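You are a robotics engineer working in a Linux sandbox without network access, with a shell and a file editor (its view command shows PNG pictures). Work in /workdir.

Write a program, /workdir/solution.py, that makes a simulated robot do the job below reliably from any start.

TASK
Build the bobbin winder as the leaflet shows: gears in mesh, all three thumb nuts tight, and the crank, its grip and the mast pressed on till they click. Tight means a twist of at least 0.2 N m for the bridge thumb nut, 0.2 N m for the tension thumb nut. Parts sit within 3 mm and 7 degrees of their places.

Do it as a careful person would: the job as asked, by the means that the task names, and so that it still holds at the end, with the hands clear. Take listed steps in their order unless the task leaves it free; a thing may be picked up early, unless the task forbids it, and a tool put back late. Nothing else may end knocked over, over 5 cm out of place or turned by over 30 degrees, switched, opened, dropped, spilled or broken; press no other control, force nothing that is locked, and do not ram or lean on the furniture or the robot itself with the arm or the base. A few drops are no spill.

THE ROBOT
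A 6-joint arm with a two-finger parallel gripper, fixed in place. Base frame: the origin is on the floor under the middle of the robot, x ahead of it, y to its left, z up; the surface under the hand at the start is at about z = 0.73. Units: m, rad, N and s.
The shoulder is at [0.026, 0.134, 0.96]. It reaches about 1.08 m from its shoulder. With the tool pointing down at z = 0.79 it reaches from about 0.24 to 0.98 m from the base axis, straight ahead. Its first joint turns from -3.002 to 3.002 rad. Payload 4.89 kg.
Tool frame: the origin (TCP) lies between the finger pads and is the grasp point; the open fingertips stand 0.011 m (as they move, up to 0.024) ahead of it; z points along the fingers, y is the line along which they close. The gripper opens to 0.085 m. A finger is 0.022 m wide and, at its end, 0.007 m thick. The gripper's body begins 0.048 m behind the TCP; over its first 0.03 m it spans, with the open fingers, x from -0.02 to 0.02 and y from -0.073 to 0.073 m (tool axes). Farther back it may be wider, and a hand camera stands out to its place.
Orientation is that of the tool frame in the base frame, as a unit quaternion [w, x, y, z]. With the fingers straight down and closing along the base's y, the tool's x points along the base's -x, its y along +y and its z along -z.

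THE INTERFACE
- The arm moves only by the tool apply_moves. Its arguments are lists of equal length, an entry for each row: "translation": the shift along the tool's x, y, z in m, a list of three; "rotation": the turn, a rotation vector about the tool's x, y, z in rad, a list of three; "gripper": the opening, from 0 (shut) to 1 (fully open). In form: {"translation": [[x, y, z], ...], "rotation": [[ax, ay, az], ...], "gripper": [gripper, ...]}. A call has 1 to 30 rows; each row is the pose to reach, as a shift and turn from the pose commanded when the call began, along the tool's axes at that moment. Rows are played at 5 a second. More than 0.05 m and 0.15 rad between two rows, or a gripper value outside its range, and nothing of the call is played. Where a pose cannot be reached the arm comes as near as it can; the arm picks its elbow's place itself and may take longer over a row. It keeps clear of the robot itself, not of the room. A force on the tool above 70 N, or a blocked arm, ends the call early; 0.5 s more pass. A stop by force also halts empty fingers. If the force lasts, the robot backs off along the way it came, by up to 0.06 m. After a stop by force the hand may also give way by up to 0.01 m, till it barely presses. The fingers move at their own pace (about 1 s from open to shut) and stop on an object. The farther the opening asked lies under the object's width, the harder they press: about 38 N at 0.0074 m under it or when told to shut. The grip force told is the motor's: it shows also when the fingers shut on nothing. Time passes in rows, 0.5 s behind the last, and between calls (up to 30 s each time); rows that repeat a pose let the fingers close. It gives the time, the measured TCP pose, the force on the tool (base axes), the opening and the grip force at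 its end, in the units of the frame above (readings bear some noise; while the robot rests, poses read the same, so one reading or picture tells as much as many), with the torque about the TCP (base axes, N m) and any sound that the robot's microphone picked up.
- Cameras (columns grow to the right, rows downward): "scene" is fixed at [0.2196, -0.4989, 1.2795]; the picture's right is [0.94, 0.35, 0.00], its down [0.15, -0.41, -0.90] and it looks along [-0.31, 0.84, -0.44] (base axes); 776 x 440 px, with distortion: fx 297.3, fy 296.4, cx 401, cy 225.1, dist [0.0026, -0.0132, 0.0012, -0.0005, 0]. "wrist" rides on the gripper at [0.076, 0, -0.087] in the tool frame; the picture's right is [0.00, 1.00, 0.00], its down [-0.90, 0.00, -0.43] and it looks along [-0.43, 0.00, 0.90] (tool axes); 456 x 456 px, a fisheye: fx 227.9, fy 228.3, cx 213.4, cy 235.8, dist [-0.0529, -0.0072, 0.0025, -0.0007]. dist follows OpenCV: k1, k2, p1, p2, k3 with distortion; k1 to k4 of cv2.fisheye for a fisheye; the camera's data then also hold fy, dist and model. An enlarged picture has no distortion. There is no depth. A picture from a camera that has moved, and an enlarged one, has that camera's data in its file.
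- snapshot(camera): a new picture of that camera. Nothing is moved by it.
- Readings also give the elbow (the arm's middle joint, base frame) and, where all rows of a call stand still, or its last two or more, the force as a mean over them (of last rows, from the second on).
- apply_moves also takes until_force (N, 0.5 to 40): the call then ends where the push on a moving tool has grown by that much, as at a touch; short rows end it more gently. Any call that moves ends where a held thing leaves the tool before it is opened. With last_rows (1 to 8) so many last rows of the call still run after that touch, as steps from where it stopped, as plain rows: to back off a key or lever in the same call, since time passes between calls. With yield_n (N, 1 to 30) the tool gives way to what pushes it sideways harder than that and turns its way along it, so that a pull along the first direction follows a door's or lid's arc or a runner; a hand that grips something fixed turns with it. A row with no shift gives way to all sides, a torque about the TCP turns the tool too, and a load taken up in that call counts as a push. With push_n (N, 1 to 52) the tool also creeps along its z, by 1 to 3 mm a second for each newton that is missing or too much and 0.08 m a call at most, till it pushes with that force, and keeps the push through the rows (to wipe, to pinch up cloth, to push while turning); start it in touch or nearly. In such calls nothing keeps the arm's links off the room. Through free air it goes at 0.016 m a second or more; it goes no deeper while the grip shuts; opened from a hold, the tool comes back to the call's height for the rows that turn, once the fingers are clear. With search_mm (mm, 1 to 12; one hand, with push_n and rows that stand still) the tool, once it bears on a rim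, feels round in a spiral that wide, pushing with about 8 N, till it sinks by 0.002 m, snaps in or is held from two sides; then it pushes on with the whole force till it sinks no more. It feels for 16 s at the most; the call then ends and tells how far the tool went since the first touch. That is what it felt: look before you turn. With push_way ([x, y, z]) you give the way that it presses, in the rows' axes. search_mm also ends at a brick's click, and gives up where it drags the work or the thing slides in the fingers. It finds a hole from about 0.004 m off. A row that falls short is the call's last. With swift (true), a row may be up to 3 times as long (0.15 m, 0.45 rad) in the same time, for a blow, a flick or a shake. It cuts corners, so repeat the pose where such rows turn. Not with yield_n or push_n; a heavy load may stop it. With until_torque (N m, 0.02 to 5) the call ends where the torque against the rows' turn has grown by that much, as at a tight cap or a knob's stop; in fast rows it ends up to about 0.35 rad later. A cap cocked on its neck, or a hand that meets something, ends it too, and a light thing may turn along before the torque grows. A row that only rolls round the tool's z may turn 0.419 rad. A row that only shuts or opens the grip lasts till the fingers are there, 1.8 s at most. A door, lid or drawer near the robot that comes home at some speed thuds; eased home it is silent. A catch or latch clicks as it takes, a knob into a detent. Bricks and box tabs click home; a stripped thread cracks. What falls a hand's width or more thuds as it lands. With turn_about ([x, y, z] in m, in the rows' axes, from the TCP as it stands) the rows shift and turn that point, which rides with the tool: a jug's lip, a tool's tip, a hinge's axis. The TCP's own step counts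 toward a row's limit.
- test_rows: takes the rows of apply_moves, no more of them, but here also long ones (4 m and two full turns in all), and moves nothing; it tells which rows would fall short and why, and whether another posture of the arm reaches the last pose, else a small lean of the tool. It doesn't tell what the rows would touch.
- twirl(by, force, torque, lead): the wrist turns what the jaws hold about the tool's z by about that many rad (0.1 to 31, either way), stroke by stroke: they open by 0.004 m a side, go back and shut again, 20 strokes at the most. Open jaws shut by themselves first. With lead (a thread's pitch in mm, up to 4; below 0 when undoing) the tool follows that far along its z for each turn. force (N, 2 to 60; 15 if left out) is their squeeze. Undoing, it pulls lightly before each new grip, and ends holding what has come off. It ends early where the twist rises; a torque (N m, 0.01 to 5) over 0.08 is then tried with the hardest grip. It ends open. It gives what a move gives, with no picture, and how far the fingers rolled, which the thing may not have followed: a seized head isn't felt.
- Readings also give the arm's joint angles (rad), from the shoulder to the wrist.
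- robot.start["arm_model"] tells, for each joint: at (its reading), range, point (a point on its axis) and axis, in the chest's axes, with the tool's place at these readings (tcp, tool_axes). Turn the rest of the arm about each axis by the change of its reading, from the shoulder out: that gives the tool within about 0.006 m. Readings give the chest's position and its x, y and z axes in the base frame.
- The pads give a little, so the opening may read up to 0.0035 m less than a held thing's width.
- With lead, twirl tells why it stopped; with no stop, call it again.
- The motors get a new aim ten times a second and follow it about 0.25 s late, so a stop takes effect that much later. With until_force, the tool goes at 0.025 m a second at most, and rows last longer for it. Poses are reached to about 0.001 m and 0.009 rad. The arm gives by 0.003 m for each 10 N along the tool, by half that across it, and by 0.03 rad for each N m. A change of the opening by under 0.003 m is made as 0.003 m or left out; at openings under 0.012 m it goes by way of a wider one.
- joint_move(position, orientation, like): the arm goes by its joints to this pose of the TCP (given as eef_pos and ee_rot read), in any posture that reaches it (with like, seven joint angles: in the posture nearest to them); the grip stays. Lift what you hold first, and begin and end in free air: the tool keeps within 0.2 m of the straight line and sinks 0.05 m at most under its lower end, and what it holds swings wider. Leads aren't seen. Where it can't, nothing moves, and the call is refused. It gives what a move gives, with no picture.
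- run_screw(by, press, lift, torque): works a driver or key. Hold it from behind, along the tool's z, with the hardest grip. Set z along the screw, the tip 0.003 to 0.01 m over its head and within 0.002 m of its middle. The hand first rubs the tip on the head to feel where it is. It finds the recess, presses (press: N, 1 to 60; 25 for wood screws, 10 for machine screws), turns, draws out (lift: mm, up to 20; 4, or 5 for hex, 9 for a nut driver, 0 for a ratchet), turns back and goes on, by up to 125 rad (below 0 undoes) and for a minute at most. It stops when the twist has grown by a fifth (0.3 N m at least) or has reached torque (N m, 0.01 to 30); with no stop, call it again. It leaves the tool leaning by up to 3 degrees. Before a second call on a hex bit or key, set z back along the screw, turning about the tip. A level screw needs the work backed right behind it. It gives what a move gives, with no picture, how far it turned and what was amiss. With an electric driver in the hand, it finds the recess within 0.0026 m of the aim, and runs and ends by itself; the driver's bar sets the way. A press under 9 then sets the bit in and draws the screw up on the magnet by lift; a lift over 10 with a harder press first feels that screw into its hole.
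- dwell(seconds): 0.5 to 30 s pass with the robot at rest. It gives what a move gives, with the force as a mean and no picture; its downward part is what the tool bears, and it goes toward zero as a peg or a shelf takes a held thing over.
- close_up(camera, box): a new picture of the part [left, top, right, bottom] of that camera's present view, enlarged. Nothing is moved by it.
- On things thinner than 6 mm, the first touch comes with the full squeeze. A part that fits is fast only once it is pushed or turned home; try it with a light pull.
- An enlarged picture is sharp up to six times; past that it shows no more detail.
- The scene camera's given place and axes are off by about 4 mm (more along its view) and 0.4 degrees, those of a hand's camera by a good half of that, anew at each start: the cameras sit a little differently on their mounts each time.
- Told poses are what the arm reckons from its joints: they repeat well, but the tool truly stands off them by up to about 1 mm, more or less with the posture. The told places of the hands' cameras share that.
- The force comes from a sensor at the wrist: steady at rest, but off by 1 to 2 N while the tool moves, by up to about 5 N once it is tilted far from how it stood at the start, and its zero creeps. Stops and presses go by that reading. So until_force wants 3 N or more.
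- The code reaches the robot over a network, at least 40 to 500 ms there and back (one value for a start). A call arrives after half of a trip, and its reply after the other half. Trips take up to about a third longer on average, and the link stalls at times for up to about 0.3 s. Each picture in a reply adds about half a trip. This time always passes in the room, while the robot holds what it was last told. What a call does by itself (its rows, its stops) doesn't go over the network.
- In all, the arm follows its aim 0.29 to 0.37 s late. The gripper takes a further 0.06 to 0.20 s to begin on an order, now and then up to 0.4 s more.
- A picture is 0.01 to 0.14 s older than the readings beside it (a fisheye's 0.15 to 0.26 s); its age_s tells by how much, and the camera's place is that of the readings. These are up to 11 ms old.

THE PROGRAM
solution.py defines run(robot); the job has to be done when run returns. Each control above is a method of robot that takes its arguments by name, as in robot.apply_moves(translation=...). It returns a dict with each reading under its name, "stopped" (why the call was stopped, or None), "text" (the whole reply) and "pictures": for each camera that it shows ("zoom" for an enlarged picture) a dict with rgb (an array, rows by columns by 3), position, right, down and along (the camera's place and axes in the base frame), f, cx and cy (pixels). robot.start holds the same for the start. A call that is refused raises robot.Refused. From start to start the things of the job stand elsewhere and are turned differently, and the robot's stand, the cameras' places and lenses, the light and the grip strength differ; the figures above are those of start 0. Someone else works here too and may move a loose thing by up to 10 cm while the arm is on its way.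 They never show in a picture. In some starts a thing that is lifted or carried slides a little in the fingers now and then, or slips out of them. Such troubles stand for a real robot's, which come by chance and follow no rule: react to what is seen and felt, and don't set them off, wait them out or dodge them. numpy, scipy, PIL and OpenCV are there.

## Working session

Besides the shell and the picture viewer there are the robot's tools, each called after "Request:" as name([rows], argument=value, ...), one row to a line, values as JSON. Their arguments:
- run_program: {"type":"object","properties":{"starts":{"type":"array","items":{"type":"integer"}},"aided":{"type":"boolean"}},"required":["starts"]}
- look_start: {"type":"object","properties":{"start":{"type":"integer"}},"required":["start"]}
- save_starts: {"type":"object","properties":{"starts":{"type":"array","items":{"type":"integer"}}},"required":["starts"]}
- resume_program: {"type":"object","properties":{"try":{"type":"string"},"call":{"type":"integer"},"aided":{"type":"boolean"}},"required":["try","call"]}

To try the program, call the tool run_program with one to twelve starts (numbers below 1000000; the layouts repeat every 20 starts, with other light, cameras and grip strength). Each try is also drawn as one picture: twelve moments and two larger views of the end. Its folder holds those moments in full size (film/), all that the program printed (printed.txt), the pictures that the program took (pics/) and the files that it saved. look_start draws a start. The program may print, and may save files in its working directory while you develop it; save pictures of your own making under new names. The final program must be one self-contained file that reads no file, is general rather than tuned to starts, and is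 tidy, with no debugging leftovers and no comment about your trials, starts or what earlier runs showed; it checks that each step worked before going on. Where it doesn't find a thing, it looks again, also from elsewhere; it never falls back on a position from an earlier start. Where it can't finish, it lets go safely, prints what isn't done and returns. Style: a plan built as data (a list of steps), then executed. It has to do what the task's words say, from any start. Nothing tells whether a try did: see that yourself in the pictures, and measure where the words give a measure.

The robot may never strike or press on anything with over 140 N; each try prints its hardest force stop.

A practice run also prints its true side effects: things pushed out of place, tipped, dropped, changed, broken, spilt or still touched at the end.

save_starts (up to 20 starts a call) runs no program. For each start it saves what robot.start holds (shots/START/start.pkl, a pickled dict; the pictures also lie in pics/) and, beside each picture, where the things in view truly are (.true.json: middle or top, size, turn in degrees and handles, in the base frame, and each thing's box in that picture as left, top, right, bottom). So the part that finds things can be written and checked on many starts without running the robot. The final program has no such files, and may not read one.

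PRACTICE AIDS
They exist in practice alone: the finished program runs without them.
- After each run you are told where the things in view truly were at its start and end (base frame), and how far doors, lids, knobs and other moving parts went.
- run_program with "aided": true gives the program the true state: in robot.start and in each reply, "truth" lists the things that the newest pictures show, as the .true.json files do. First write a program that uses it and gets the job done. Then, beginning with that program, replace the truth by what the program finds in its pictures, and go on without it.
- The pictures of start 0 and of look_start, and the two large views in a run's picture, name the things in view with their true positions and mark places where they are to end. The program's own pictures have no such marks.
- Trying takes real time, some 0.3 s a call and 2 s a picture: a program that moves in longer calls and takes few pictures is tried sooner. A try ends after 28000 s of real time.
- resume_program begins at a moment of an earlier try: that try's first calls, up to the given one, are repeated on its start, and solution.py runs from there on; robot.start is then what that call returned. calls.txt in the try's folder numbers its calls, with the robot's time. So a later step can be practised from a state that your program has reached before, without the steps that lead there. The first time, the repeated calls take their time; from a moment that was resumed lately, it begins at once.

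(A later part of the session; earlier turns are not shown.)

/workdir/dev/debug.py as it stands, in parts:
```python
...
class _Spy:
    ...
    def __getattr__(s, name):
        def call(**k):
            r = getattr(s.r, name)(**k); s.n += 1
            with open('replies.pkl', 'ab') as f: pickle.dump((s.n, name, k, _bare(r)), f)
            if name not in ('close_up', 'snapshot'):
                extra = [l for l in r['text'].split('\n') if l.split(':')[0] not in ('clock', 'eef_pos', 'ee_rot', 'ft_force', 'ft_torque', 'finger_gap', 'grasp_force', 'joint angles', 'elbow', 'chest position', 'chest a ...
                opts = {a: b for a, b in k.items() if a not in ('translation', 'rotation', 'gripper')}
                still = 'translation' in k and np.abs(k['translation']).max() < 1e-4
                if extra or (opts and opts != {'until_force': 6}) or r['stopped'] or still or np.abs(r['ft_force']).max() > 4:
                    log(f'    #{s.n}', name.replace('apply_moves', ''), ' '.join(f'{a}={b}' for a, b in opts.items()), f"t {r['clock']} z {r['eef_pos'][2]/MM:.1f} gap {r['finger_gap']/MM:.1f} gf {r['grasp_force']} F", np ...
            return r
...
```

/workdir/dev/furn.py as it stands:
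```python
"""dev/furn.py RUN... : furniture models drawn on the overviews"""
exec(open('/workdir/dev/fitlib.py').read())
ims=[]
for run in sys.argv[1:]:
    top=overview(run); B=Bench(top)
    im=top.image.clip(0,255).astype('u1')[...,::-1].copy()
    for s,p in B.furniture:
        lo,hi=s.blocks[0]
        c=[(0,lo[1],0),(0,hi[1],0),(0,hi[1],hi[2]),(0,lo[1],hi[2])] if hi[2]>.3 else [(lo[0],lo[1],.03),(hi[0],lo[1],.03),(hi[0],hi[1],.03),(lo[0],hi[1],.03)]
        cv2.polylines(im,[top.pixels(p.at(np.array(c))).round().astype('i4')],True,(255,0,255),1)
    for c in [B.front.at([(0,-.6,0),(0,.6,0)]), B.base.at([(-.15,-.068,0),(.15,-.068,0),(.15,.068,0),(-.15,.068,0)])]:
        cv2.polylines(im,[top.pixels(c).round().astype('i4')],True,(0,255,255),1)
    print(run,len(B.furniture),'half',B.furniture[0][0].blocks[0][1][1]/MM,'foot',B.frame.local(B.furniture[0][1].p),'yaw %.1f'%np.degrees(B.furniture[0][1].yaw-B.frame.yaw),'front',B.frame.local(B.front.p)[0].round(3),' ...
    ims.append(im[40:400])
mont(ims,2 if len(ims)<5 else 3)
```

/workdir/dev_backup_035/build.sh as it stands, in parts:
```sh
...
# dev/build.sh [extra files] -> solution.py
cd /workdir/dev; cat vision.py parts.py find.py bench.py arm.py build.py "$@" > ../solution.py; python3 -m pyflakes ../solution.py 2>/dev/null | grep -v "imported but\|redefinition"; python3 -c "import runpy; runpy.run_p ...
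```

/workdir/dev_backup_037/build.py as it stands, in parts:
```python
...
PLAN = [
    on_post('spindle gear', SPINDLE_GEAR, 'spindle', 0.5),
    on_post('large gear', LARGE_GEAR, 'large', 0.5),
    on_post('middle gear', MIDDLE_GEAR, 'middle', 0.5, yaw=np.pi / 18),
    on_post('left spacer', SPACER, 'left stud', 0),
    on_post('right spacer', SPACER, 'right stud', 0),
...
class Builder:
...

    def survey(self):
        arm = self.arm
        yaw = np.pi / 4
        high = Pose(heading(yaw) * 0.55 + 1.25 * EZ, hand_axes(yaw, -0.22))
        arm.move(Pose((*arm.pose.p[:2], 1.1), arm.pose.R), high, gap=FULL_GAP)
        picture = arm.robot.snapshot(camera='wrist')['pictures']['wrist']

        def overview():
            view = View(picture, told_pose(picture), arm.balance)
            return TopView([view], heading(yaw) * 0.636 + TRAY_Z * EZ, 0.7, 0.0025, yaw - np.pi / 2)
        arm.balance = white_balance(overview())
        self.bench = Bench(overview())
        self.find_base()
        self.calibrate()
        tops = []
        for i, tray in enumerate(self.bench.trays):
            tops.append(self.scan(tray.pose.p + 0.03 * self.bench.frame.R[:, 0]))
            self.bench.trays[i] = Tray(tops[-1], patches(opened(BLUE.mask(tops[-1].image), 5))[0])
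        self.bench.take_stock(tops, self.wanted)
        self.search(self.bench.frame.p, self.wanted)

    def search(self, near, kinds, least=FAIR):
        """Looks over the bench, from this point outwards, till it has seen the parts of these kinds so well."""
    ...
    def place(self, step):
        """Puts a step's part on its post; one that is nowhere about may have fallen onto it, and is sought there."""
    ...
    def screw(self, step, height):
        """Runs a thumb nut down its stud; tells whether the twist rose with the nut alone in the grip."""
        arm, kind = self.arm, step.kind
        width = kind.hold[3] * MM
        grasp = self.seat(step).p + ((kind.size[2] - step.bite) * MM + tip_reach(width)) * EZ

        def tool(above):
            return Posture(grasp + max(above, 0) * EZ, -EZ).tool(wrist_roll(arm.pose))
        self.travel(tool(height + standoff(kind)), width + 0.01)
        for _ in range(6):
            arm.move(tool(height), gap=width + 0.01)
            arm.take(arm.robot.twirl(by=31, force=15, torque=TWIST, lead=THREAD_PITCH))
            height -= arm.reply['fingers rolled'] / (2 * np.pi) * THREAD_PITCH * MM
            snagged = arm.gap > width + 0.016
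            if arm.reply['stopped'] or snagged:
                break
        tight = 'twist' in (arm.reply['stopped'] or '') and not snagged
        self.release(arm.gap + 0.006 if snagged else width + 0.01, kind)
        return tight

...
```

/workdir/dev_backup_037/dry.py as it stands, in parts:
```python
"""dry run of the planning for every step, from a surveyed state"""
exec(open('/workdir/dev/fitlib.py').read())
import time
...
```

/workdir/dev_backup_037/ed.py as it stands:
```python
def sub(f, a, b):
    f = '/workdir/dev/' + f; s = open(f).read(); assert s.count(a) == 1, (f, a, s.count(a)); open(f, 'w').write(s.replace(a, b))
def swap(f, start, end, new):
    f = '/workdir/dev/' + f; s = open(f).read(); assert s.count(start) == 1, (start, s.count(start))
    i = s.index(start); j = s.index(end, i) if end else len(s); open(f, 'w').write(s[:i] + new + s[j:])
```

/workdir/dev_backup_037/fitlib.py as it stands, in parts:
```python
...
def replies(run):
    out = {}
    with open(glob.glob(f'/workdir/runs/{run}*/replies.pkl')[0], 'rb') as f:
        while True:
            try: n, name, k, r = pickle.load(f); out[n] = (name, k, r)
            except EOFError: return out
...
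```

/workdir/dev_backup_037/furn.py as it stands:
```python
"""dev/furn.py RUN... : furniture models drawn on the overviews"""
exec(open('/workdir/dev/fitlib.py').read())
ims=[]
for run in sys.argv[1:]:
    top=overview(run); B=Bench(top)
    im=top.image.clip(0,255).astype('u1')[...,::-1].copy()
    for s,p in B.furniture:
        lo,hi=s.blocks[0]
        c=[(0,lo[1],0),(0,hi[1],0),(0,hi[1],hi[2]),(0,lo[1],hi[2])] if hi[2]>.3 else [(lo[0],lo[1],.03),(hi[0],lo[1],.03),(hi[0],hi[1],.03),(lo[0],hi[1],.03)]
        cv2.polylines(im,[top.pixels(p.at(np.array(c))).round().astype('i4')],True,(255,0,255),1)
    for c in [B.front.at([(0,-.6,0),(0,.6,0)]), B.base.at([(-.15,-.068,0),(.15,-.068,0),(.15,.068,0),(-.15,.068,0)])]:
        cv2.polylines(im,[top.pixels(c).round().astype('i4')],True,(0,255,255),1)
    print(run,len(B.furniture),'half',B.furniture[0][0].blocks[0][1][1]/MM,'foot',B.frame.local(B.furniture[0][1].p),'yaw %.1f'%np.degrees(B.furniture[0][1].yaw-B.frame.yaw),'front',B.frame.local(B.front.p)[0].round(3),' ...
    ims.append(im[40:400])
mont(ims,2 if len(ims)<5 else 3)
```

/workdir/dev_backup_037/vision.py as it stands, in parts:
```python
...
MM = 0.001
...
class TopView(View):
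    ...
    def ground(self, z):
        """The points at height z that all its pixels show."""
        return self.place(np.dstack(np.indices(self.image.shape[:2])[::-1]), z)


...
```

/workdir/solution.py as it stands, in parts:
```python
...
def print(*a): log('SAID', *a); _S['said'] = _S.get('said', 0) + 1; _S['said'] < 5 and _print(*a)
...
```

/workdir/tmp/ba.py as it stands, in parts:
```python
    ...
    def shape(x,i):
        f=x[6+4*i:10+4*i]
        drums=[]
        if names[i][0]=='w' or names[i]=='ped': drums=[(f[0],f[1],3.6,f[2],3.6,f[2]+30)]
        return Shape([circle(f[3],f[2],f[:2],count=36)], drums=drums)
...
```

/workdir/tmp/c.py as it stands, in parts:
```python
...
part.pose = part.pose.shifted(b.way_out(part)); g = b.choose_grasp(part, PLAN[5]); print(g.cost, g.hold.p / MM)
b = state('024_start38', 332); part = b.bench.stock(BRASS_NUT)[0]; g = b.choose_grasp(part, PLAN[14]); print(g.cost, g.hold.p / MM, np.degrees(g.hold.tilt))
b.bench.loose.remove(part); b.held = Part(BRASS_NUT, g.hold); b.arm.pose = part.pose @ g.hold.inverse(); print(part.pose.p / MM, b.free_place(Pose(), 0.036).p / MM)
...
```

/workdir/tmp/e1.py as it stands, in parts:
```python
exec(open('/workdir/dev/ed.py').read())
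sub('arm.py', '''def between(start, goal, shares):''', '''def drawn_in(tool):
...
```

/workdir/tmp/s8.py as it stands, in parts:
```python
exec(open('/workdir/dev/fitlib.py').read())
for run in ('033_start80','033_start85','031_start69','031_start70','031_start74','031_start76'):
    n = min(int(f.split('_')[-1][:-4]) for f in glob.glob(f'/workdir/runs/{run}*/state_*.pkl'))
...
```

```bash
cd /workdir && sed -n 1,180p dev/vision.py
```

```text
from dataclasses import dataclass
from functools import cache, cached_property, partial
from itertools import product

import cv2
import numpy as np
from scipy.spatial.distance import cdist
from scipy.spatial.transform import Rotation

MM = 0.001
EX, EY, EZ = np.eye(3)


# ----------------------------------------------------------------------------- geometry

def unit(v):
    v = np.asarray(v, float)
    return v / np.maximum(np.linalg.norm(v, axis=-1, keepdims=True), 1e-12)


def turn(vector):
    return Rotation.from_rotvec(vector).as_matrix()


def turn_vector(matrix):
    return Rotation.from_matrix(matrix).as_rotvec()


def wrap(angle, period=2 * np.pi):
    return (angle + period / 2) % period - period / 2


def heading(angle):
    return np.array([np.cos(angle), np.sin(angle), 0.0])


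def bearing(v):
    return float(np.arctan2(v[1], v[0]))


def swing(a, b):
    """The smallest turn that takes direction a to direction b."""
    axis = np.cross(a, b)
    return turn(unit(axis) * np.arctan2(np.linalg.norm(axis), np.dot(a, b)))


class Pose:
    """A rigid frame: origin p and axes R (columns)."""

    def __init__(self, p=(0, 0, 0), R=None):
        self.p = np.array(p, float)
        self.R = np.eye(3) if R is None else np.array(R, float)

    def __matmul__(self, other):
        return Pose(self.p + self.R @ other.p, self.R @ other.R)

    def inverse(self):
        return Pose(-self.R.T @ self.p, self.R.T)

    def at(self, points):
        return np.asarray(points, float) @ self.R.T + self.p

    def local(self, points):
        return (np.asarray(points, float) - self.p) @ self.R

    def shifted(self, by):
        return Pose(self.p + by, self.R)

    @property
    def axis(self):
        return self.R[:, 2]

    @property
    def yaw(self):
        return bearing(self.R[:, 0])

    @property
    def tilt(self):
        return float(np.arccos(np.clip(self.R[2, 2], -1, 1)))


def upright(p, yaw=0.0):
    return Pose(p, turn(EZ * yaw))


def apart(a, b):
    """How far two poses differ (m), a turn counting by what it does to a point 0.1 m off."""
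    return np.linalg.norm(a.p - b.p) + 0.1 * np.linalg.norm(turn_vector(a.R.T @ b.R))


# ----------------------------------------------------------------------------- pictures

EDGE_CONTRAST = 3.0     # grey levels per pixel at which an edge counts half


def told_pose(picture):
    axes = np.column_stack([picture['right'], picture['down'], picture['along']])
    return Pose(picture['position'], Rotation.from_matrix(axes).as_matrix())


def to_pixels(lens, points):
    """Pixels of points given in the camera's frame."""
    x, y, z = points[..., 0], points[..., 1], points[..., 2]
    if lens.get('model') == 'fisheye':
        r = np.maximum(np.hypot(x, y), 1e-9)
        a = np.arctan2(r, z)
        k = lens['dist']
        scale = a * (1 + a ** 2 * (k[0] + a ** 2 * (k[1] + a ** 2 * (k[2] + a ** 2 * k[3])))) / r
        scale = np.where(a < 1.3, scale, 1e3)
    else:
        scale = 1 / np.maximum(z, 1e-6)
    return np.stack([lens['cx'] + lens['f'] * x * scale,
                     lens['cy'] + lens.get('fy', lens['f']) * y * scale], -1)


class View:
    """A picture and the place of its camera."""

    def __init__(self, picture, pose, balance=(1, 1, 1)):
        self.lens = {k: v for k, v in picture.items() if k != 'rgb'}
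        self.pose = pose
        glare = np.clip((picture['rgb'].min(2, keepdims=True) - 225.0) / 25, 0, 1)
        image = np.minimum(picture['rgb'] * (glare + (1 - glare) * np.array(balance)), 255)
        self.image = cv2.GaussianBlur(image.astype(np.float32), (0, 0), 0.8)
        self.size = np.array(self.image.shape[1::-1])

    def pixels(self, points):
        return to_pixels(self.lens, self.pose.local(points))

    def margin(self, pixels):
        return np.minimum(pixels, self.size - 1 - pixels).min(-1)

    def sample(self, pixels):
        flat = pixels.reshape(-1, pixels.shape[-2], 2).astype(np.float32)
        out = cv2.remap(self.image, flat, None, cv2.INTER_LINEAR, borderMode=cv2.BORDER_REPLICATE)
        return out.reshape(pixels.shape[:-1] + (3,))

    def colours(self, points):
        return self.sample(self.pixels(points))

    @cached_property
    def grains(self):
        return {}

    def grain(self, pixels):
        """The edges' directions, as doubled angles, at a coarseness of so many pixels."""
        pixels = max(1, round(pixels))
        if pixels not in self.grains:
            image = cv2.GaussianBlur(self.image, (0, 0), 0.6 * pixels)
            gx, gy = (cv2.Sobel(image, -1, *way) * (pixels / 8) for way in ((1, 0), (0, 1)))
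            xx, yy, xy = (gx * gx).mean(2), (gy * gy).mean(2), (gx * gy).mean(2)
            self.grains[pixels] = np.dstack([xx - yy, 2 * xy]) / (xx + yy + (1.5 * EDGE_CONTRAST) ** 2)[..., None]
        return self.grains[pixels]


class TopView(View):
    """Pictures from one camera place, joined as a camera looking straight down would see them."""

    def __init__(self, views, centre, half, step, yaw=0.0):
        count = int(2 * half / step)
        self.pose = Pose(views[0].pose.p, turn(EZ * yaw) @ np.diag([1.0, -1.0, -1.0]))
        x, y, depth = self.pose.local(centre)
        self.lens = dict(f=depth / step, cx=count / 2 - x / step, cy=count / 2 - y / step)
        self.size = np.array([count, count])
        ground = self.place(np.dstack(np.meshgrid(np.arange(count), np.arange(count))), centre[2])
        total, weights = 0, 0
        for view in views:
            pixels = view.pixels(ground)
            weight = (np.clip(view.margin(pixels), 0, 25) + 1e-4)[..., None]
            total, weights = total + weight * view.sample(pixels), weights + weight
        self.image = (total / weights).astype(np.float32)
        self.covered = weights[..., 0] > 0.5
        self.step = step

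    def margin(self, pixels):
        columns, rows = np.moveaxis(np.clip(pixels, 0, self.size - 1).astype(int), -1, 0)
        return np.where(self.covered[rows, columns], super().margin(pixels), -1)

    def standing_out(self, window):
        """The pixels that differ from the median colour of a window (m) round them."""
```

```bash
cd /workdir && python3 - <<'E'
exec(open('/workdir/dev/ed.py').read())
sub('vision.py', "from dataclasses import dataclass\n", '''"""Builds the bobbin winder of the leaflet.

The hand camera finds the bench, the base and the parts by fitting their shapes to its pictures.
PLAN lists the parts in the leaflet's order. Each is fetched, slid over its post by feel, screwed
or pressed home where it has to be, and looked at in its place before the next one is begun.
"""
from dataclasses import dataclass
''')
sub('vision.py', "        ground = self.place(np.dstack(np.meshgrid(np.arange(count), np.arange(count))), centre[2])\n", "        ground = self.ground(centre[2])\n")
sub('vision.py', "np.dstack(np.indices(self.image.shape[:2])[::-1])", "np.dstack(np.meshgrid(*map(np.arange, self.size)))")
sub('build.py', "    def survey(self):\n        arm = self.arm\n", '''    def survey(self):
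        """Looks over the bench from high up, with the fingers pointed past it, then at the base and the trays."""
        arm = self.arm
''')
E
dev/build.sh; python3 -m pyflakes solution.py 2>&1 | head; wc -l solution.py; awk 'length>130' solution.py | wc -l
python3 - <<'E'
import ast,re,collections
s=open('/workdir/solution.py').read(); t=ast.parse(s)
names=[n.name for n in ast.walk(t) if isinstance(n,(ast.FunctionDef,ast.ClassDef))]
names+=[x.id for n in t.body if isinstance(n,ast.Assign) for tt in n.targets for x in ast.walk(tt) if isinstance(x,ast.Name)]
c=collections.Counter(re.findall(r'\w+',s))
print('unused:',[n for n in names if c[n]<2 and not n.startswith('__')])
print([l.strip() for l in s.split('\n') if re.search(r'print\(|open\(|truth|pickle|imwrite|start \d|trial|debug',l)])
E
grep -n '#' solution.py | grep -v '# ----' | cut -c1-170; python3 dev/furn.py 037_start88 037_start100 037_start104 | cut -c1-120; sed -n 100,104p runs/037_start101/calls.txt | cut -c1-300; grep -c -i "snap" runs/037_start101/calls.txt
```

```text
python3.13: No module named pyflakes
2091 solution.py
1
unused: ['run']
["print(f'{name}: {trouble}')", "print('Not done: ' + ', '.join(step.name for step in left) if left else 'The bobbin winder is built.')"]
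99:EDGE_CONTRAST = 3.0     # grey levels per pixel at which an edge counts half
542:    skin: list          # lines on its surface that show the colour
543:    blot: tuple         # the patch of colour seen from above: x and z of its middle, half length, half width
544:    size: tuple         # half length, half width and height
545:    hold: tuple         # x and z of the grasp, how far the fingertips pass it, and the width there
546:    period: float = 0   # the turn after which it looks the same; 0 if it is round
547:    rests: Shape = None     # what it lies on in its tray
548:    mark: Shape = None  # a detail that tells apart the turns which its outline leaves open
549:    repeat: float = 0   # the step between those turns
550:    crown: float = 0    # the height of the face on which it is pressed home
551:    headstand: bool = False     # whether it may come to stand on its head, and looks different then
552:    reversible: bool = False    # whether its two ends are alike
553:    falls: tuple = ()   # for an oblong part, the turns (about its x, then its y) with which it may lean or lie
652:POSTS = {  # x, y, height, radius and the radius of the flat tip
840:SURE, FAIR, LIKELY = 0.45, 0.3, 0.15    # likeness that needs no second guess, that ends a search, that is worth a look
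844:HALF_LENGTH = 0.68      # of the bench; beyond its ends there may be a wall
1043:ARM_GIVE = 0.38 * MM    # for each newton along the tool
1174:        self.holds = 0.0        # the width of what the fingers hold
1285:    rise: float             # how far above its place the part begins to go over something
1286:    finish: str = 'set'     # 'set', 'screw' or 'press'
1287:    yaw: float = 0.0        # in the base's frame
1288:    play: float = 0.0       # how far its place may move when the host turns
1289:    bite: float = 6.5       # how far down a nut the fingers reach to turn it; less where they would graze a neighbour
1318:SHORT = {'set': 1.8 * MM, 'screw': 8 * MM, 'press': 4 * MM}     # how far above its place a part may stop at first
1320:THREAD_PITCH, TWIST, PRESS = 1.0, 0.3, 50                       # mm, N m, N
1328:HEAVIEST = 4.5      # N, more than any part weighs
1331:# how far a pose may be off when it is fitted to a picture: three shifts (m) and three turns (rad)
1342:    hold: Pose      # the part's pose in the tool's frame
1343:    width: float    # of the part between the fingers
1344:    gap: float      # the opening with which they come and go
1443:        self.held = None        # the part in the fingers, with its pose in the tool's frame
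1446:        self.mishaps = np.zeros((0, 3))     # where the fingertips failed to take or to bring a part
037_start88 2 half 211.2594453031083 foot [ 0.19 -0.04  0.  ] yaw -0.8 front -0.202 base [0.54 0.37] trays [array([0.15,
037_start100 2 half 215.05672052251634 foot [ 0.2  -0.06  0.  ] yaw -0.7 front -0.197 base [0.4  0.36] trays [array([0.1
037_start104 2 half 216.40206082949462 foot [ 0.19 -0.08  0.  ] yaw -1.1 front -0.212 base [0.42 0.49] trays [array([0.1
100 208.0 s close_up
101 208.7 s close_up
102 215.9 s apply_moves
103 217.4 s apply_moves
104 219.5 s apply_moves
1
```

```bash
cd /workdir && python3 - <<'E'
import symtable,builtins,runpy
s=open('solution.py').read(); g=runpy.run_path('solution.py')
def walk(t):
    for y in t.get_symbols():
        if y.is_global() and y.is_referenced() and y.get_name() not in g and not hasattr(builtins,y.get_name()): print('undefined',y.get_name(),t.get_name())
    for c in t.get_children(): walk(c)
walk(symtable.symtable(s,'s','exec'))
E
mkdir -p dev_backup_038; cp dev/*.py dev_backup_038/; cp solution.py dev_backup_038/solution_final.py; md5sum solution.py
```

```text
undefined x top
undefined r top
undefined y top
undefined height top
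undefined radius top
undefined tip top
undefined name top
undefined body top
7acdbbac7707dfddf57338522783a29c  solution.py
```

Request:
run_program(starts=[111,112,113,114,115,116,117,118,119,128])

```text
start 111: the program ran to its end; ended at 1249 s after 446 calls; force stops 0; side effects: none; picture: runs/038_start111/film.png
truly, at the start (base frame, m): winder base middle [0.311, 0.415, 0.765], turned -136.0 degrees; large gear middle [0.662, 0.221, 0.762], turned -45.0 degrees; middle gear middle [0.602, 0.145, 0.748], turned 130.0 degrees; spindle gear middle [0.724, 0.166, 0.755], turned -37.0 degrees; bridge spacer middle [0.438, 0.219, 0.737], turned 92.0 degrees; bridge spacer middle [0.529, 0.155, 0.744], turned 18.0 degrees; gear bridge middle [0.53, 0.213, 0.748], turned 45.0 degrees; bare steel bobbin middle [0.091, 0.476, 0.743], turned -73.0 degrees; tension disc middle [0.125, 0.556, 0.747], turned -45.0 degrees; tension disc middle [0.176, 0.506, 0.747], turned -45.0 degrees; tension felt middle [0.074, 0.607, 0.747], turned -45.0 degrees; tension spring middle [0.193, 0.607, 0.744], turned 4.0 degrees; cone holder middle [0.164, 0.677, 0.753], turned -148.0 degrees; small thread cone middle [0.288, 0.757, 0.769], turned -110.0 degrees; bridge thumb nut middle [0.627, 0.098, 0.744], turned -111.0 degrees; bridge thumb nut middle [0.113, 0.443, 0.744], turned 42.0 degrees
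truly, at the end (base frame, m): winder base middle [0.311, 0.414, 0.765], turned -136.0 degrees; large gear middle [0.259, 0.364, 0.772], turned -47.0 degrees; middle gear middle [0.298, 0.402, 0.758], turned 124.0 degrees; spindle gear middle [0.32, 0.423, 0.765], turned -14.0 degrees; gear bridge middle [0.281, 0.386, 0.763], turned -136.0 degrees; bare steel bobbin middle [0.32, 0.423, 0.774], turned -61.0 degrees; tension disc middle [0.356, 0.513, 0.762], turned -63.0 degrees; tension disc middle [0.356, 0.513, 0.767], turned -59.0 degrees; tension felt middle [0.355, 0.513, 0.758], turned -82.0 degrees; tension spring middle [0.356, 0.513, 0.776], turned -14.0 degrees; cone holder middle [0.414, 0.469, 0.762], turned 168.0 degrees; small thread cone middle [0.414, 0.47, 0.789], turned -142.0 degrees; bridge thumb nut middle [0.344, 0.446, 0.773], turned -110.0 degrees; bridge thumb nut middle [0.219, 0.326, 0.773], turned 5.0 degrees; winder crank middle [0.245, 0.351, 0.8], turned -136.0 degrees; crank grip middle [0.231, 0.338, 0.813], turned -165.0 degrees
The bobbin winder is built.

start 112: the program ran to its end; ended at 1232 s after 425 calls; force stops 0; side effects: none; picture: runs/038_start112/film.png
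truly, at the start (base frame, m): winder base middle [0.363, 0.376, 0.765], turned 54.0 degrees; large gear middle [0.664, 0.226, 0.762], turned 176.0 degrees; middle gear middle [0.548, 0.218, 0.748], turned -45.0 degrees; spindle gear middle [0.593, 0.173, 0.755], turned -45.0 degrees; bridge spacer middle [0.41, 0.108, 0.737], turned 127.0 degrees; bridge spacer middle [0.377, 0.177, 0.744], turned -170.0 degrees; gear bridge middle [0.493, 0.257, 0.748], turned 45.0 degrees; bare steel bobbin middle [0.042, 0.544, 0.743], turned -45.0 degrees; tension disc middle [0.09, 0.592, 0.747], turned -45.0 degrees; tension disc middle [0.141, 0.541, 0.747], turned -45.0 degrees; tension felt middle [0.039, 0.643, 0.747], turned -45.0 degrees; tension spring middle [0.199, 0.604, 0.744], turned 128.0 degrees; cone holder middle [0.095, 0.682, 0.753], turned -45.0 degrees; small thread cone middle [0.222, 0.78, 0.769], turned 95.0 degrees; bridge thumb nut middle [0.575, 0.104, 0.744], turned -45.0 degrees; bridge thumb nut middle [0.141, 0.613, 0.744], turned -32.0 degrees
truly, at the end (base frame, m): winder base middle [0.363, 0.375, 0.765], turned 54.0 degrees; large gear middle [0.405, 0.434, 0.772], turned -127.0 degrees; middle gear middle [0.373, 0.39, 0.758], turned -106.0 degrees; spindle gear middle [0.356, 0.366, 0.765], turned -6.0 degrees; bridge spacer middle [0.335, 0.338, 0.753], turned -164.0 degrees; gear bridge middle [0.387, 0.409, 0.763], turned 54.0 degrees; bare steel bobbin middle [0.356, 0.366, 0.774], turned -6.0 degrees; tension disc middle [0.336, 0.271, 0.767], turned -104.0 degrees; tension disc middle [0.335, 0.271, 0.762], turned -100.0 degrees; tension felt middle [0.336, 0.271, 0.758], turned -102.0 degrees; tension spring middle [0.335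, 0.271, 0.776], turned 92.0 degrees; cone holder middle [0.271, 0.304, 0.762], turned -78.0 degrees; small thread cone middle [0.271, 0.305, 0.789], turned 59.0 degrees; bridge thumb nut middle [0.336, 0.338, 0.773], turned 8.0 degrees; winder crank middle [0.417, 0.449, 0.8], turned 53.0 degrees; crank grip middle [0.428, 0.465, 0.813], turned 1.0 degrees
The bobbin winder is built.

start 113: the program ran to its end; ended at 1413 s after 474 calls; force stops 0; side effects: none; picture: runs/038_start113/film.png
truly, at the start (base frame, m): winder base middle [0.41, 0.463, 0.765], turned 43.0 degrees; large gear middle [0.739, 0.315, 0.762], turned -72.0 degrees; middle gear middle [0.474, 0.257, 0.741], turned -98.0 degrees; spindle gear middle [0.683, 0.162, 0.755], turned 142.0 degrees; bridge spacer middle [0.637, 0.251, 0.744], turned 119.0 degrees; bridge spacer middle [0.648, 0.178, 0.744], turned -44.0 degrees; gear bridge middle [0.602, 0.292, 0.748], turned 46.0 degrees; bare steel bobbin middle [0.254, 0.862, 0.736], turned -158.0 degrees; tension disc middle [0.191, 0.615, 0.747], turned -46.0 degrees; tension disc middle [0.241, 0.563, 0.747], turned -46.0 degrees; tension felt middle [0.141, 0.667, 0.747], turned -46.0 degrees; tension spring middle [0.089, 0.623, 0.744], turned -32.0 degrees; cone holder middle [0.202, 0.719, 0.753], turned -11.0 degrees; small thread cone middle [0.414, 0.738, 0.769], turned -76.0 degrees; bridge thumb nut middle [0.79, 0.239, 0.744], turned 58.0 degrees; bridge thumb nut middle [0.193, 0.517, 0.744], turned -46.0 degrees
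truly, at the end (base frame, m): winder base middle [0.415, 0.455, 0.765], turned 45.0 degrees; large gear middle [0.466, 0.506, 0.772], turned -41.0 degrees; middle gear middle [0.428, 0.468, 0.758], turned 173.0 degrees; spindle gear middle [0.407, 0.447, 0.765], turned -176.0 degrees; gear bridge middle [0.444, 0.484, 0.763], turned 45.0 degrees; bare steel bobbin middle [0.407, 0.447, 0.774], turned 133.0 degrees; tension disc middle [0.373, 0.356, 0.767], turned -74.0 degrees; tension disc middle [0.373, 0.357, 0.762], turned -61.0 degrees; tension felt middle [0.372, 0.357, 0.758], turned -87.0 degrees; tension spring middle [0.373, 0.357, 0.776], turned -83.0 degrees; cone holder middle [0.313, 0.399, 0.762], turned -54.0 degrees; small thread cone middle [0.313, 0.399, 0.789], turned -89.0 degrees; bridge thumb nut middle [0.506, 0.546, 0.773], turned 77.0 degrees; bridge thumb nut middle [0.382, 0.423, 0.773], turned -71.0 degrees; winder crank middle [0.479, 0.52, 0.8], turned 46.0 degrees; crank grip middle [0.493, 0.534, 0.813], turned 169.0 degrees
left thumb nut: the left thumb nut is not fast
cone holder: the part slipped out of the fingers
The bobbin winder is built.

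start 114: the program ran to its end; ended at 1461 s after 452 calls; force stops 0; side effects: none; picture: runs/038_start114/film.png
truly, at the start (base frame, m): winder base middle [0.426, 0.55, 0.765], turned 21.0 degrees; large gear middle [0.742, 0.368, 0.762], turned -44.0 degrees; middle gear middle [0.636, 0.278, 0.748], turned -83.0 degrees; spindle gear middle [0.802, 0.312, 0.755], turned -25.0 degrees; bridge spacer middle [0.568, 0.419, 0.737], turned -31.0 degrees; bridge spacer middle [0.458, 0.275, 0.737], turned 111.0 degrees; gear bridge middle [0.611, 0.359, 0.748], turned 46.0 degrees; bare steel bobbin middle [0.124, 0.673, 0.743], turned 1.0 degrees; tension disc middle [0.196, 0.698, 0.747], turned -45.0 degrees; tension disc middle [0.247, 0.647, 0.747], turned -45.0 degrees; tension felt middle [0.145, 0.749, 0.747], turned -45.0 degrees; tension spring middle [0.175, 0.774, 0.744], turned -9.0 degrees; cone holder middle [0.254, 0.757, 0.753], turned 66.0 degrees; small thread cone middle [0.406, 0.89, 0.769], turned -99.0 degrees; bridge thumb nut middle [0.722, 0.282, 0.744], turned -130.0 degrees; bridge thumb nut middle [0.161, 0.603, 0.744], turned -62.0 degrees
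truly, at the end (base frame, m): winder base middle [0.426, 0.549, 0.765], turned 21.0 degrees; large gear middle [0.494, 0.575, 0.772], turned 21.0 degrees; middle gear middle [0.443, 0.556, 0.758], turned 22.0 degrees; spindle gear middle [0.415, 0.545, 0.765], turned -9.0 degrees; gear bridge middle [0.465, 0.564, 0.763], turned 21.0 degrees; bare steel bobbin middle [0.416, 0.546, 0.774], turned 114.0 degrees; tension disc middle [0.347, 0.476, 0.762], turned -59.0 degrees; tension disc middle [0.347, 0.476, 0.767], turned -50.0 degrees; tension felt middle [0.347, 0.476, 0.758], turned -33.0 degrees; tension spring middle [0.347, 0.476, 0.776], turned -31.0 degrees; cone holder middle [0.311, 0.539, 0.762], turned 48.0 degrees; small thread cone middle [0.312, 0.54, 0.789], turned -107.0 degrees; bridge thumb nut middle [0.383, 0.533, 0.773], turned -122.0 degrees; bridge thumb nut middle [0.546, 0.595, 0.773], turned -132.0 degrees; winder crank middle [0.511, 0.582, 0.8], turned 21.0 degrees; crank grip middle [0.529, 0.589, 0.813], turned -165.0 degrees
right spacer: the part slipped out of the fingers
The bobbin winder is built.

start 115: the program ran to its end; ended at 1489 s after 518 calls; force stops 0; side effects: none; picture: runs/038_start115/film.png
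truly, at the start (base frame, m): winder base middle [0.45, 0.461, 0.765], turned -23.0 degrees; large gear middle [0.708, 0.256, 0.762], turned -48.0 degrees; middle gear middle [0.629, 0.215, 0.748], turned -48.0 degrees; spindle gear middle [0.608, 0.122, 0.755], turned 0.0 degrees; bridge spacer middle [0.472, 0.236, 0.737], turned 140.0 degrees; bridge spacer middle [0.497, 0.088, 0.737], turned 96.0 degrees; gear bridge middle [0.576, 0.256, 0.748], turned 42.0 degrees; bare steel bobbin middle [0.201, 0.643, 0.743], turned -120.0 degrees; tension disc middle [0.161, 0.592, 0.747], turned -45.0 degrees; tension disc middle [0.211, 0.541, 0.747], turned -45.0 degrees; tension felt middle [0.11, 0.643, 0.747], turned -45.0 degrees; tension spring middle [0.202, 0.725, 0.744], turned 167.0 degrees; cone holder middle [0.069, 0.578, 0.753], turned -50.0 degrees; small thread cone middle [0.29, 0.817, 0.769], turned 47.0 degrees; bridge thumb nut middle [0.749, 0.183, 0.744], turned 84.0 degrees; bridge thumb nut middle [0.114, 0.506, 0.744], turned 67.0 degrees
truly, at the end (base frame, m): winder base middle [0.45, 0.461, 0.765], turned -23.0 degrees; large gear middle [0.516, 0.434, 0.772], turned -22.0 degrees; middle gear middle [0.466, 0.454, 0.758], turned -40.0 degrees; spindle gear middle [0.439, 0.466, 0.765], turned 90.0 degrees; gear bridge middle [0.488, 0.446, 0.763], turned -23.0 degrees; bare steel bobbin middle [0.439, 0.467, 0.774], turned -92.0 degrees; tension disc middle [0.342, 0.463, 0.762], turned -73.0 degrees; tension disc middle [0.342, 0.463, 0.767], turned -61.0 degrees; tension felt middle [0.341, 0.463, 0.758], turned -85.0 degrees; tension spring middle [0.342, 0.463, 0.776], turned 155.0 degrees; cone holder middle [0.359, 0.534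, 0.762], turned -73.0 degrees; small thread cone middle [0.358, 0.535, 0.789], turned 19.0 degrees; bridge thumb nut middle [0.407, 0.479, 0.773], turned 100.0 degrees; bridge thumb nut middle [0.568, 0.412, 0.773], turned 11.0 degrees; winder crank middle [0.534, 0.426, 0.8], turned -23.0 degrees; crank grip middle [0.552, 0.419, 0.813], turned 148.0 degrees
bridge: the part slipped out of the fingers
right thumb nut: the part slipped out of the fingers
tension thumb nut: the part slipped out of the fingers
The bobbin winder is built.

start 116: the program ran to its end; ended at 1362 s after 423 calls; force stops 0; side effects: none; picture: runs/038_start116/film.png
truly, at the start (base frame, m): winder base middle [0.428, 0.43, 0.765], turned 79.0 degrees; large gear middle [0.73, 0.299, 0.762], turned -45.0 degrees; middle gear middle [0.654, 0.254, 0.748], turned -45.0 degrees; spindle gear middle [0.694, 0.173, 0.755], turned 64.0 degrees; bridge spacer middle [0.58, 0.346, 0.737], turned -67.0 degrees; bridge spacer middle [0.53, 0.129, 0.737], turned -154.0 degrees; gear bridge middle [0.599, 0.292, 0.748], turned 45.0 degrees; bare steel bobbin middle [0.185, 0.73, 0.743], turned -80.0 degrees; tension disc middle [0.204, 0.621, 0.747], turned -33.0 degrees; tension disc middle [0.264, 0.582, 0.747], turned -33.0 degrees; tension felt middle [0.143, 0.66, 0.747], turned -33.0 degrees; tension spring middle [0.312, 0.672, 0.744], turned 81.0 degrees; cone holder middle [0.257, 0.686, 0.753], turned 145.0 degrees; small thread cone middle [0.333, 0.848, 0.769], turned -115.0 degrees; bridge thumb nut middle [0.784, 0.233, 0.744], turned 83.0 degrees; bridge thumb nut middle [0.162, 0.594, 0.744], turned 70.0 degrees
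truly, at the end (base frame, m): winder base middle [0.428, 0.43, 0.765], turned 78.0 degrees; large gear middle [0.442, 0.501, 0.772], turned -10.0 degrees; middle gear middle [0.431, 0.448, 0.758], turned -87.0 degrees; spindle gear middle [0.426, 0.418, 0.765], turned 120.0 degrees; gear bridge middle [0.436, 0.471, 0.763], turned 79.0 degrees; bare steel bobbin middle [0.426, 0.418, 0.774], turned -140.0 degrees; tension disc middle [0.447, 0.324, 0.767], turned -46.0 degrees; tension disc middle [0.447, 0.324, 0.762], turned -60.0 degrees; tension felt middle [0.447, 0.325, 0.758], turned -69.0 degrees; tension spring middle [0.447, 0.324, 0.776], turned 40.0 degrees; cone holder middle [0.374, 0.326, 0.762], turned 105.0 degrees; small thread cone middle [0.374, 0.327, 0.789], turned -83.0 degrees; bridge thumb nut middle [0.453, 0.555, 0.773], turned 140.0 degrees; bridge thumb nut middle [0.419, 0.385, 0.773], turned 52.0 degrees; winder crank middle [0.445, 0.519, 0.8], turned 80.0 degrees; crank grip middle [0.449, 0.539, 0.813], turned -5.0 degrees
The bobbin winder is built.

start 117: the program ran to its end; ended at 1359 s after 423 calls; force stops 0; side effects: none; picture: runs/038_start117/film.png
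truly, at the start (base frame, m): winder base middle [0.488, 0.428, 0.765], turned 118.0 degrees; large gear middle [0.754, 0.216, 0.762], turned 128.0 degrees; middle gear middle [0.653, 0.161, 0.748], turned -128.0 degrees; spindle gear middle [0.699, 0.138, 0.755], turned -45.0 degrees; bridge spacer middle [0.441, 0.153, 0.737], turned 25.0 degrees; bridge spacer middle [0.518, 0.124, 0.744], turned 1.0 degrees; gear bridge middle [0.599, 0.221, 0.748], turned 45.0 degrees; bare steel bobbin middle [0.104, 0.525, 0.743], turned 165.0 degrees; tension disc middle [0.181, 0.565, 0.747], turned -49.0 degrees; tension disc middle [0.228, 0.511, 0.747], turned -49.0 degrees; tension felt middle [0.134, 0.619, 0.747], turned -49.0 degrees; tension spring middle [0.138, 0.574, 0.744], turned 130.0 degrees; cone holder middle [0.172, 0.47, 0.753], turned -152.0 degrees; small thread cone middle [0.26, 0.729, 0.776], turned -80.0 degrees; bridge thumb nut middle [0.67, 0.052, 0.744], turned 140.0 degrees; bridge thumb nut middle [0.248, 0.613, 0.744], turned -83.0 degrees
truly, at the end (base frame, m): winder base middle [0.488, 0.428, 0.765], turned 118.0 degrees; large gear middle [0.453, 0.492, 0.772], turned 117.0 degrees; middle gear middle [0.479, 0.444, 0.758], turned -81.0 degrees; spindle gear middle [0.493, 0.417, 0.765], turned -2.0 degrees; gear bridge middle [0.468, 0.464, 0.763], turned 118.0 degrees; bare steel bobbin middle [0.493, 0.417, 0.774], turned 60.0 degrees; tension disc middle [0.57, 0.358, 0.767], turned -83.0 degrees; tension disc middle [0.57, 0.358, 0.762], turned -69.0 degrees; tension felt middle [0.57, 0.358, 0.758], turned -92.0 degrees; tension spring middle [0.57, 0.358, 0.776], turned 83.0 degrees; cone holder middle [0.512, 0.314,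 0.762], turned 156.0 degrees; small thread cone middle [0.513, 0.315, 0.789], turned -125.0 degrees; bridge thumb nut middle [0.427, 0.541, 0.773], turned 155.0 degrees; bridge thumb nut middle [0.509, 0.387, 0.773], turned -85.0 degrees; winder crank middle [0.445, 0.508, 0.8], turned 117.0 degrees; crank grip middle [0.436, 0.526, 0.813], turned -116.0 degrees
The bobbin winder is built.

start 118: the program ran to its end; ended at 1408 s after 520 calls; force stops 0; side effects: none; picture: runs/038_start118/film.png
truly, at the start (base frame, m): winder base middle [0.371, 0.453, 0.765], turned 63.0 degrees; large gear middle [0.676, 0.274, 0.762], turned -37.0 degrees; middle gear middle [0.442, 0.229, 0.741], turned 64.0 degrees; spindle gear middle [0.709, 0.203, 0.755], turned -179.0 degrees; bridge spacer middle [0.575, 0.11, 0.744], turned -147.0 degrees; bridge spacer middle [0.483, 0.14, 0.744], turned 122.0 degrees; gear bridge middle [0.547, 0.249, 0.748], turned 53.0 degrees; bare steel bobbin middle [0.185, 0.796, 0.736], turned -34.0 degrees; tension disc middle [0.161, 0.592, 0.747], turned -45.0 degrees; tension disc middle [0.211, 0.541, 0.747], turned -45.0 degrees; tension felt middle [0.11, 0.643, 0.747], turned -45.0 degrees; tension spring middle [0.205, 0.652, 0.744], turned 158.0 degrees; cone holder middle [0.08, 0.595, 0.753], turned -135.0 degrees; small thread cone middle [0.286, 0.792, 0.769], turned -27.0 degrees; bridge thumb nut middle [0.597, 0.051, 0.744], turned -140.0 degrees; bridge thumb nut middle [0.151, 0.488, 0.744], turned 101.0 degrees
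truly, at the end (base frame, m): winder base middle [0.371, 0.453, 0.765], turned 63.0 degrees; large gear middle [0.404, 0.518, 0.772], turned -31.0 degrees; middle gear middle [0.38, 0.469, 0.758], turned 94.0 degrees; spindle gear middle [0.366, 0.443, 0.765], turned -104.0 degrees; gear bridge middle [0.39, 0.49, 0.763], turned 63.0 degrees; bare steel bobbin middle [0.367, 0.443, 0.774], turned -108.0 degrees; tension disc middle [0.362, 0.346, 0.767], turned -87.0 degrees; tension disc middle [0.362, 0.346, 0.762], turned -44.0 degrees; tension felt middle [0.362, 0.346, 0.758], turned -81.0 degrees; tension spring middle [0.361, 0.346, 0.776], turned 128.0 degrees; cone holder middle [0.292, 0.368, 0.762], turned -158.0 degrees; small thread cone middle [0.292, 0.369, 0.789], turned -52.0 degrees; bridge thumb nut middle [0.43, 0.567, 0.773], turned -109.0 degrees; bridge thumb nut middle [0.351, 0.412, 0.773], turned 98.0 degrees; winder crank middle [0.414, 0.534, 0.8], turned 59.0 degrees; crank grip middle [0.424, 0.55, 0.813], turned -120.0 degrees
The bobbin winder is built.

start 119: the program ran to its end; ended at 1370 s after 468 calls; force stops 0; side effects: none; picture: runs/038_start119/film.png
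truly, at the start (base frame, m): winder base middle [0.496, 0.555, 0.765], turned 25.0 degrees; large gear middle [0.83, 0.362, 0.762], turned 110.0 degrees; middle gear middle [0.724, 0.33, 0.748], turned -46.0 degrees; spindle gear middle [0.716, 0.23, 0.755], turned 161.0 degrees; bridge spacer middle [0.596, 0.191, 0.737], turned -62.0 degrees; bridge spacer middle [0.677, 0.315, 0.744], turned 22.0 degrees; gear bridge middle [0.669, 0.369, 0.748], turned 44.0 degrees; bare steel bobbin middle [0.238, 0.622, 0.743], turned -53.0 degrees; tension disc middle [0.267, 0.698, 0.747], turned -45.0 degrees; tension disc middle [0.317, 0.647, 0.747], turned -45.0 degrees; tension felt middle [0.216, 0.749, 0.747], turned -45.0 degrees; tension spring middle [0.337, 0.697, 0.744], turned 98.0 degrees; cone holder middle [0.272, 0.788, 0.753], turned -45.0 degrees; small thread cone middle [0.433, 0.859, 0.769], turned 34.0 degrees; bridge thumb nut middle [0.822, 0.262, 0.744], turned 48.0 degrees; bridge thumb nut middle [0.277, 0.896, 0.737], turned -67.0 degrees
truly, at the end (base frame, m): winder base middle [0.495, 0.555, 0.765], turned 25.0 degrees; large gear middle [0.56, 0.585, 0.772], turned 116.0 degrees; middle gear middle [0.512, 0.562, 0.758], turned 45.0 degrees; spindle gear middle [0.485, 0.55, 0.765], turned -155.0 degrees; gear bridge middle [0.533, 0.573, 0.763], turned 25.0 degrees; bare steel bobbin middle [0.485, 0.55, 0.774], turned 65.0 degrees; tension disc middle [0.422, 0.477, 0.767], turned -67.0 degrees; tension disc middle [0.422, 0.476, 0.762], turned -71.0 degrees; tension felt middle [0.422, 0.476, 0.758], turned -71.0 degrees; tension spring middle [0.422, 0.477, 0.776], turned 79.0 degrees; cone holder middle [0.381, 0.536, 0.762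], turned -77.0 degrees; small thread cone middle [0.381, 0.537, 0.789], turned 42.0 degrees; bridge thumb nut middle [0.454, 0.535, 0.773], turned 62.0 degrees; tension thumb nut middle [0.422, 0.476, 0.791], turned 148.0 degrees; thread mast middle [0.427, 0.578, 0.807], turned -55.0 degrees; tension parts tray middle [0.301, 0.732, 0.74], turned -45.0 degrees
middle gear: the part slipped out of the fingers
The bobbin winder is built.

start 128: the program ran to its end; ended at 1386 s after 526 calls; force stops 0; side effects: none; picture: runs/038_start128/film.png
truly, at the start (base frame, m): winder base middle [0.542, 0.369, 0.765], turned -118.0 degrees; large gear middle [0.858, 0.247, 0.762], turned -72.0 degrees; middle gear middle [0.765, 0.225, 0.748], turned -49.0 degrees; spindle gear middle [0.837, 0.138, 0.755], turned -106.0 degrees; bridge spacer middle [0.585, 0.149, 0.737], turned 25.0 degrees; bridge spacer middle [0.753, 0.175, 0.744], turned 49.0 degrees; gear bridge middle [0.713, 0.266, 0.748], turned 41.0 degrees; bare steel bobbin middle [0.18, 0.595, 0.743], turned 164.0 degrees; tension disc middle [0.302, 0.592, 0.747], turned -45.0 degrees; tension disc middle [0.353, 0.541, 0.747], turned -45.0 degrees; tension felt middle [0.251, 0.643, 0.747], turned -45.0 degrees; tension spring middle [0.346, 0.762, 0.744], turned -90.0 degrees; cone holder middle [0.308, 0.682, 0.753], turned -45.0 degrees; small thread cone middle [0.536, 0.725, 0.769], turned 44.0 degrees; bridge thumb nut middle [0.785, 0.109, 0.744], turned -49.0 degrees; bridge thumb nut middle [0.187, 0.54, 0.74], turned -154.0 degrees
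truly, at the end (base frame, m): winder base middle [0.541, 0.369, 0.765], turned -117.0 degrees; large gear middle [0.508, 0.305, 0.772], turned -27.0 degrees; middle gear middle [0.533, 0.353, 0.758], turned -97.0 degrees; spindle gear middle [0.546, 0.379, 0.765], turned -27.0 degrees; gear bridge middle [0.522, 0.332, 0.763], turned -117.0 degrees; bare steel bobbin middle [0.546, 0.38, 0.774], turned -62.0 degrees; tension disc middle [0.552, 0.476, 0.767], turned -72.0 degrees; tension disc middle [0.551, 0.476, 0.762], turned -56.0 degrees; tension felt middle [0.552, 0.477, 0.758], turned -74.0 degrees; tension spring middle [0.551, 0.476, 0.776], turned -120.0 degrees; cone holder middle [0.621, 0.454, 0.762], turned -75.0 degrees; small thread cone middle [0.621, 0.454, 0.789], turned 18.0 degrees; bridge thumb nut middle [0.562, 0.41, 0.773], turned 7.0 degrees; bridge thumb nut middle [0.482, 0.255, 0.773], turned 144.0 degrees; winder crank middle [0.499, 0.288, 0.8], turned -117.0 degrees; crank grip middle [0.491, 0.27, 0.813], turned 21.0 degrees
left thumb nut: the left thumb nut is not fast
left thumb nut: the left thumb nut is not fast
bobbin: the part slipped out of the fingers
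The bobbin winder is built.
```

```bash
cd /workdir && cat > tmp/t5.py <<'E'
exec(open('/workdir/dev/fitlib.py').read())
for run in ['037_start98','037_start88','037_start101','031_start74','024_start38']:
    R=replies(run); print(run); k=0
    for n,(name,a,r) in R.items():
        if name=='twirl':
            p=R[n-1][2]; k+=1
            if k<=6 and 'joint angles' in p: print(' ',n,'j %.2f -> %.2f'%(p['joint angles'][-1],r['joint angles'][-1]),'dt %.0f'%(r['clock']-p['clock']),'rolled',r['fingers rolled'],'strokes',r['strokes'],'dxyz',(np.array(r['eef_pos'])-p['eef_pos'])/MM,'gap %.1f'%(r['finger_gap']/MM),(r['stopped'] or '')[:30])
E
python3 tmp/t5.py; grep -n twirl runs/038_start113/calls.txt | head -8 | tr '\n' ' '; echo; grep -n twirl runs/038_start128/calls.txt | head -9| tr '\n' ' '; find runs/038_start113 -maxdepth 1; ls runs/038_start113/film
```

```text
037_start98
  187 j -0.20 -> 2.58 dt 67 rolled 18.5 strokes 7 dxyz [-0.1  0.4 -2. ] gap 38.5 
  189 j 2.58 -> -0.56 dt 64 rolled 12.566 strokes 5 dxyz [-2.1  0.1  4.6] gap 0.0 the grip shut on nothing
  196 j -0.56 -> -0.01 dt 38 rolled 6.667 strokes 5 dxyz [-0.4  0.  -0.5] gap 38.1 the twist at the wrist rose to
  223 j -0.83 -> 2.67 dt 67 rolled 19.199 strokes 7 dxyz [-1.1  0.  -1.7] gap 38.5 
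  225 j 2.66 -> 2.66 dt 64 rolled 15.708 strokes 6 dxyz [-1.1  0.3 -1.5] gap 38.5 
  227 j 2.66 -> 1.48 dt 26 rolled 2.251 strokes 3 dxyz [-0.6  0.1  0.5] gap 38.1 the twist at the wrist rose to
037_start88
  163 j -0.42 -> 2.57 dt 66 rolled 18.675 strokes 7 dxyz [ 0.1  0.3 -1.1] gap 38.7 
  165 j 2.57 -> 2.57 dt 64 rolled 15.708 strokes 6 dxyz [-0.3 -0.3 -0.7] gap 38.7 
  167 j 2.57 -> -0.14 dt 43 rolled 3.176 strokes 5 dxyz [0.6 0.1 1.1] gap 39.7 the twist at the wrist rose to
  204 j 0.07 -> 2.68 dt 68 rolled 18.326 strokes 7 dxyz [-0.5  0.5 -2.1] gap 38.7 
  206 j 2.69 -> 2.69 dt 63 rolled 15.708 strokes 6 dxyz [-0.2  0.5 -1.4] gap 38.7 
  208 j 2.69 -> 0.43 dt 35 rolled 3.543 strokes 4 dxyz [-0.2  0.6  0.4] gap 39.2 the twist at the wrist rose to
037_start101
  157 j -1.03 -> 2.64 dt 69 rolled 19.373 strokes 7 dxyz [-0.5  0.2 -2.5] gap 38.0 
  159 j 2.64 -> 2.63 dt 66 rolled 15.708 strokes 6 dxyz [-0.2 -0.1 -1.6] gap 38.0 
  161 j 2.63 -> 1.40 dt 26 rolled 2.234 strokes 3 dxyz [ 0.1 -0.1 -0.6] gap 38.0 the twist at the wrist rose to
  182 j 2.47 -> 2.63 dt 65 rolled 15.882 strokes 6 dxyz [ 0.7 -0.1 -0.6] gap 38.0 
  184 j 2.63 -> 2.62 dt 65 rolled 15.708 strokes 6 dxyz [ 0.5  0.2 -0.8] gap 38.0 
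  186 j 2.63 -> 1.59 dt 39 rolled 5.306 strokes 4 dxyz [ 0.6 -0.5 -0.2] gap 38.0 the twist at the wrist rose to
031_start74
  214 j 0.44 -> 2.71 dt 66 rolled 17.977 strokes 7 dxyz [ 0.3 -1.  -2.4] gap 38.8 
  216 j 2.71 -> 2.70 dt 65 rolled 15.708 strokes 6 dxyz [-0.4 -0.4 -1.3] gap 38.8 
  218 j 2.70 -> -0.14 dt 53 rolled 4.416 strokes 4 dxyz [-4.   9.7  1.5] gap 85.2 the twist at the wrist rose to
  245 j -0.61 -> 2.71 dt 66 rolled 19.024 strokes 7 dxyz [-1.   0.6 -3. ] gap 38.4 
  247 j 2.71 -> 2.72 dt 64 rolled 15.708 strokes 6 dxyz [-0.2  0.  -2.2] gap 38.4 
  249 j 2.72 -> 1.68 dt 26 rolled 2.251 strokes 3 dxyz [ 0.1  0.1 -0.2] gap 38.4 the twist at the wrist rose to
024_start38
  155 j -0.01 -> 2.61 dt 66 rolled 18.326 strokes 7 dxyz [-0.8  0.1 -0.9] gap 38.8 
  157 j 2.61 -> 2.62 dt 64 rolled 15.708 strokes 6 dxyz [-1.2 -0.4 -0.8] gap 38.8 
  159 j 2.62 -> 0.10 dt 52 rolled 3.543 strokes 4 dxyz [-6.4 -0.4  2.8] gap 85.1 the twist at the wrist rose to
  174 j -2.17 -> -1.99 dt 13 rolled 0.017 strokes 2 dxyz [-0.1 -0.2  0.5] gap 39.1 the twist at the wrist rose to
  194 j -1.04 -> 2.62 dt 68 rolled 19.373 strokes 7 dxyz [ 0.2  0.4 -2.2] gap 38.4 
  196 j 2.62 -> 2.62 dt 63 rolled 15.708 strokes 6 dxyz [-0.6 -0.1 -3.5] gap 38.4 
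157:157 368.1 s twirl 159:159 433.5 s twirl 161:161 487.3 s twirl 175:175 525.6 s twirl 196:196 628.8 s twirl 198:198 695.2 s twirl 200:200 733.3 s twirl 364:364 1106.1 s twirl 
198:198 396.3 s twirl 200:200 437.1 s twirl 207:207 488.9 s twirl 214:214 537.8 s twirl 250:250 668.7 s twirl 252:252 734.7 s twirl 254:254 761.2 s twirl 404:404 1091.1 s twirl 406:406 1158.3 s twirl runs/038_start113
runs/038_start113/film
runs/038_start113/calls.txt
runs/038_start113/solution.py
runs/038_start113/printed.txt
runs/038_start113/pics
runs/038_start113/film.png
00_0s.png
01_36s.png
02_96s.png
03_127s.png
04_162s.png
05_207s.png
06_275s.png
07_487s.png
08_695s.png
09_858s.png
10_1171s.png
11_1413s.png
```

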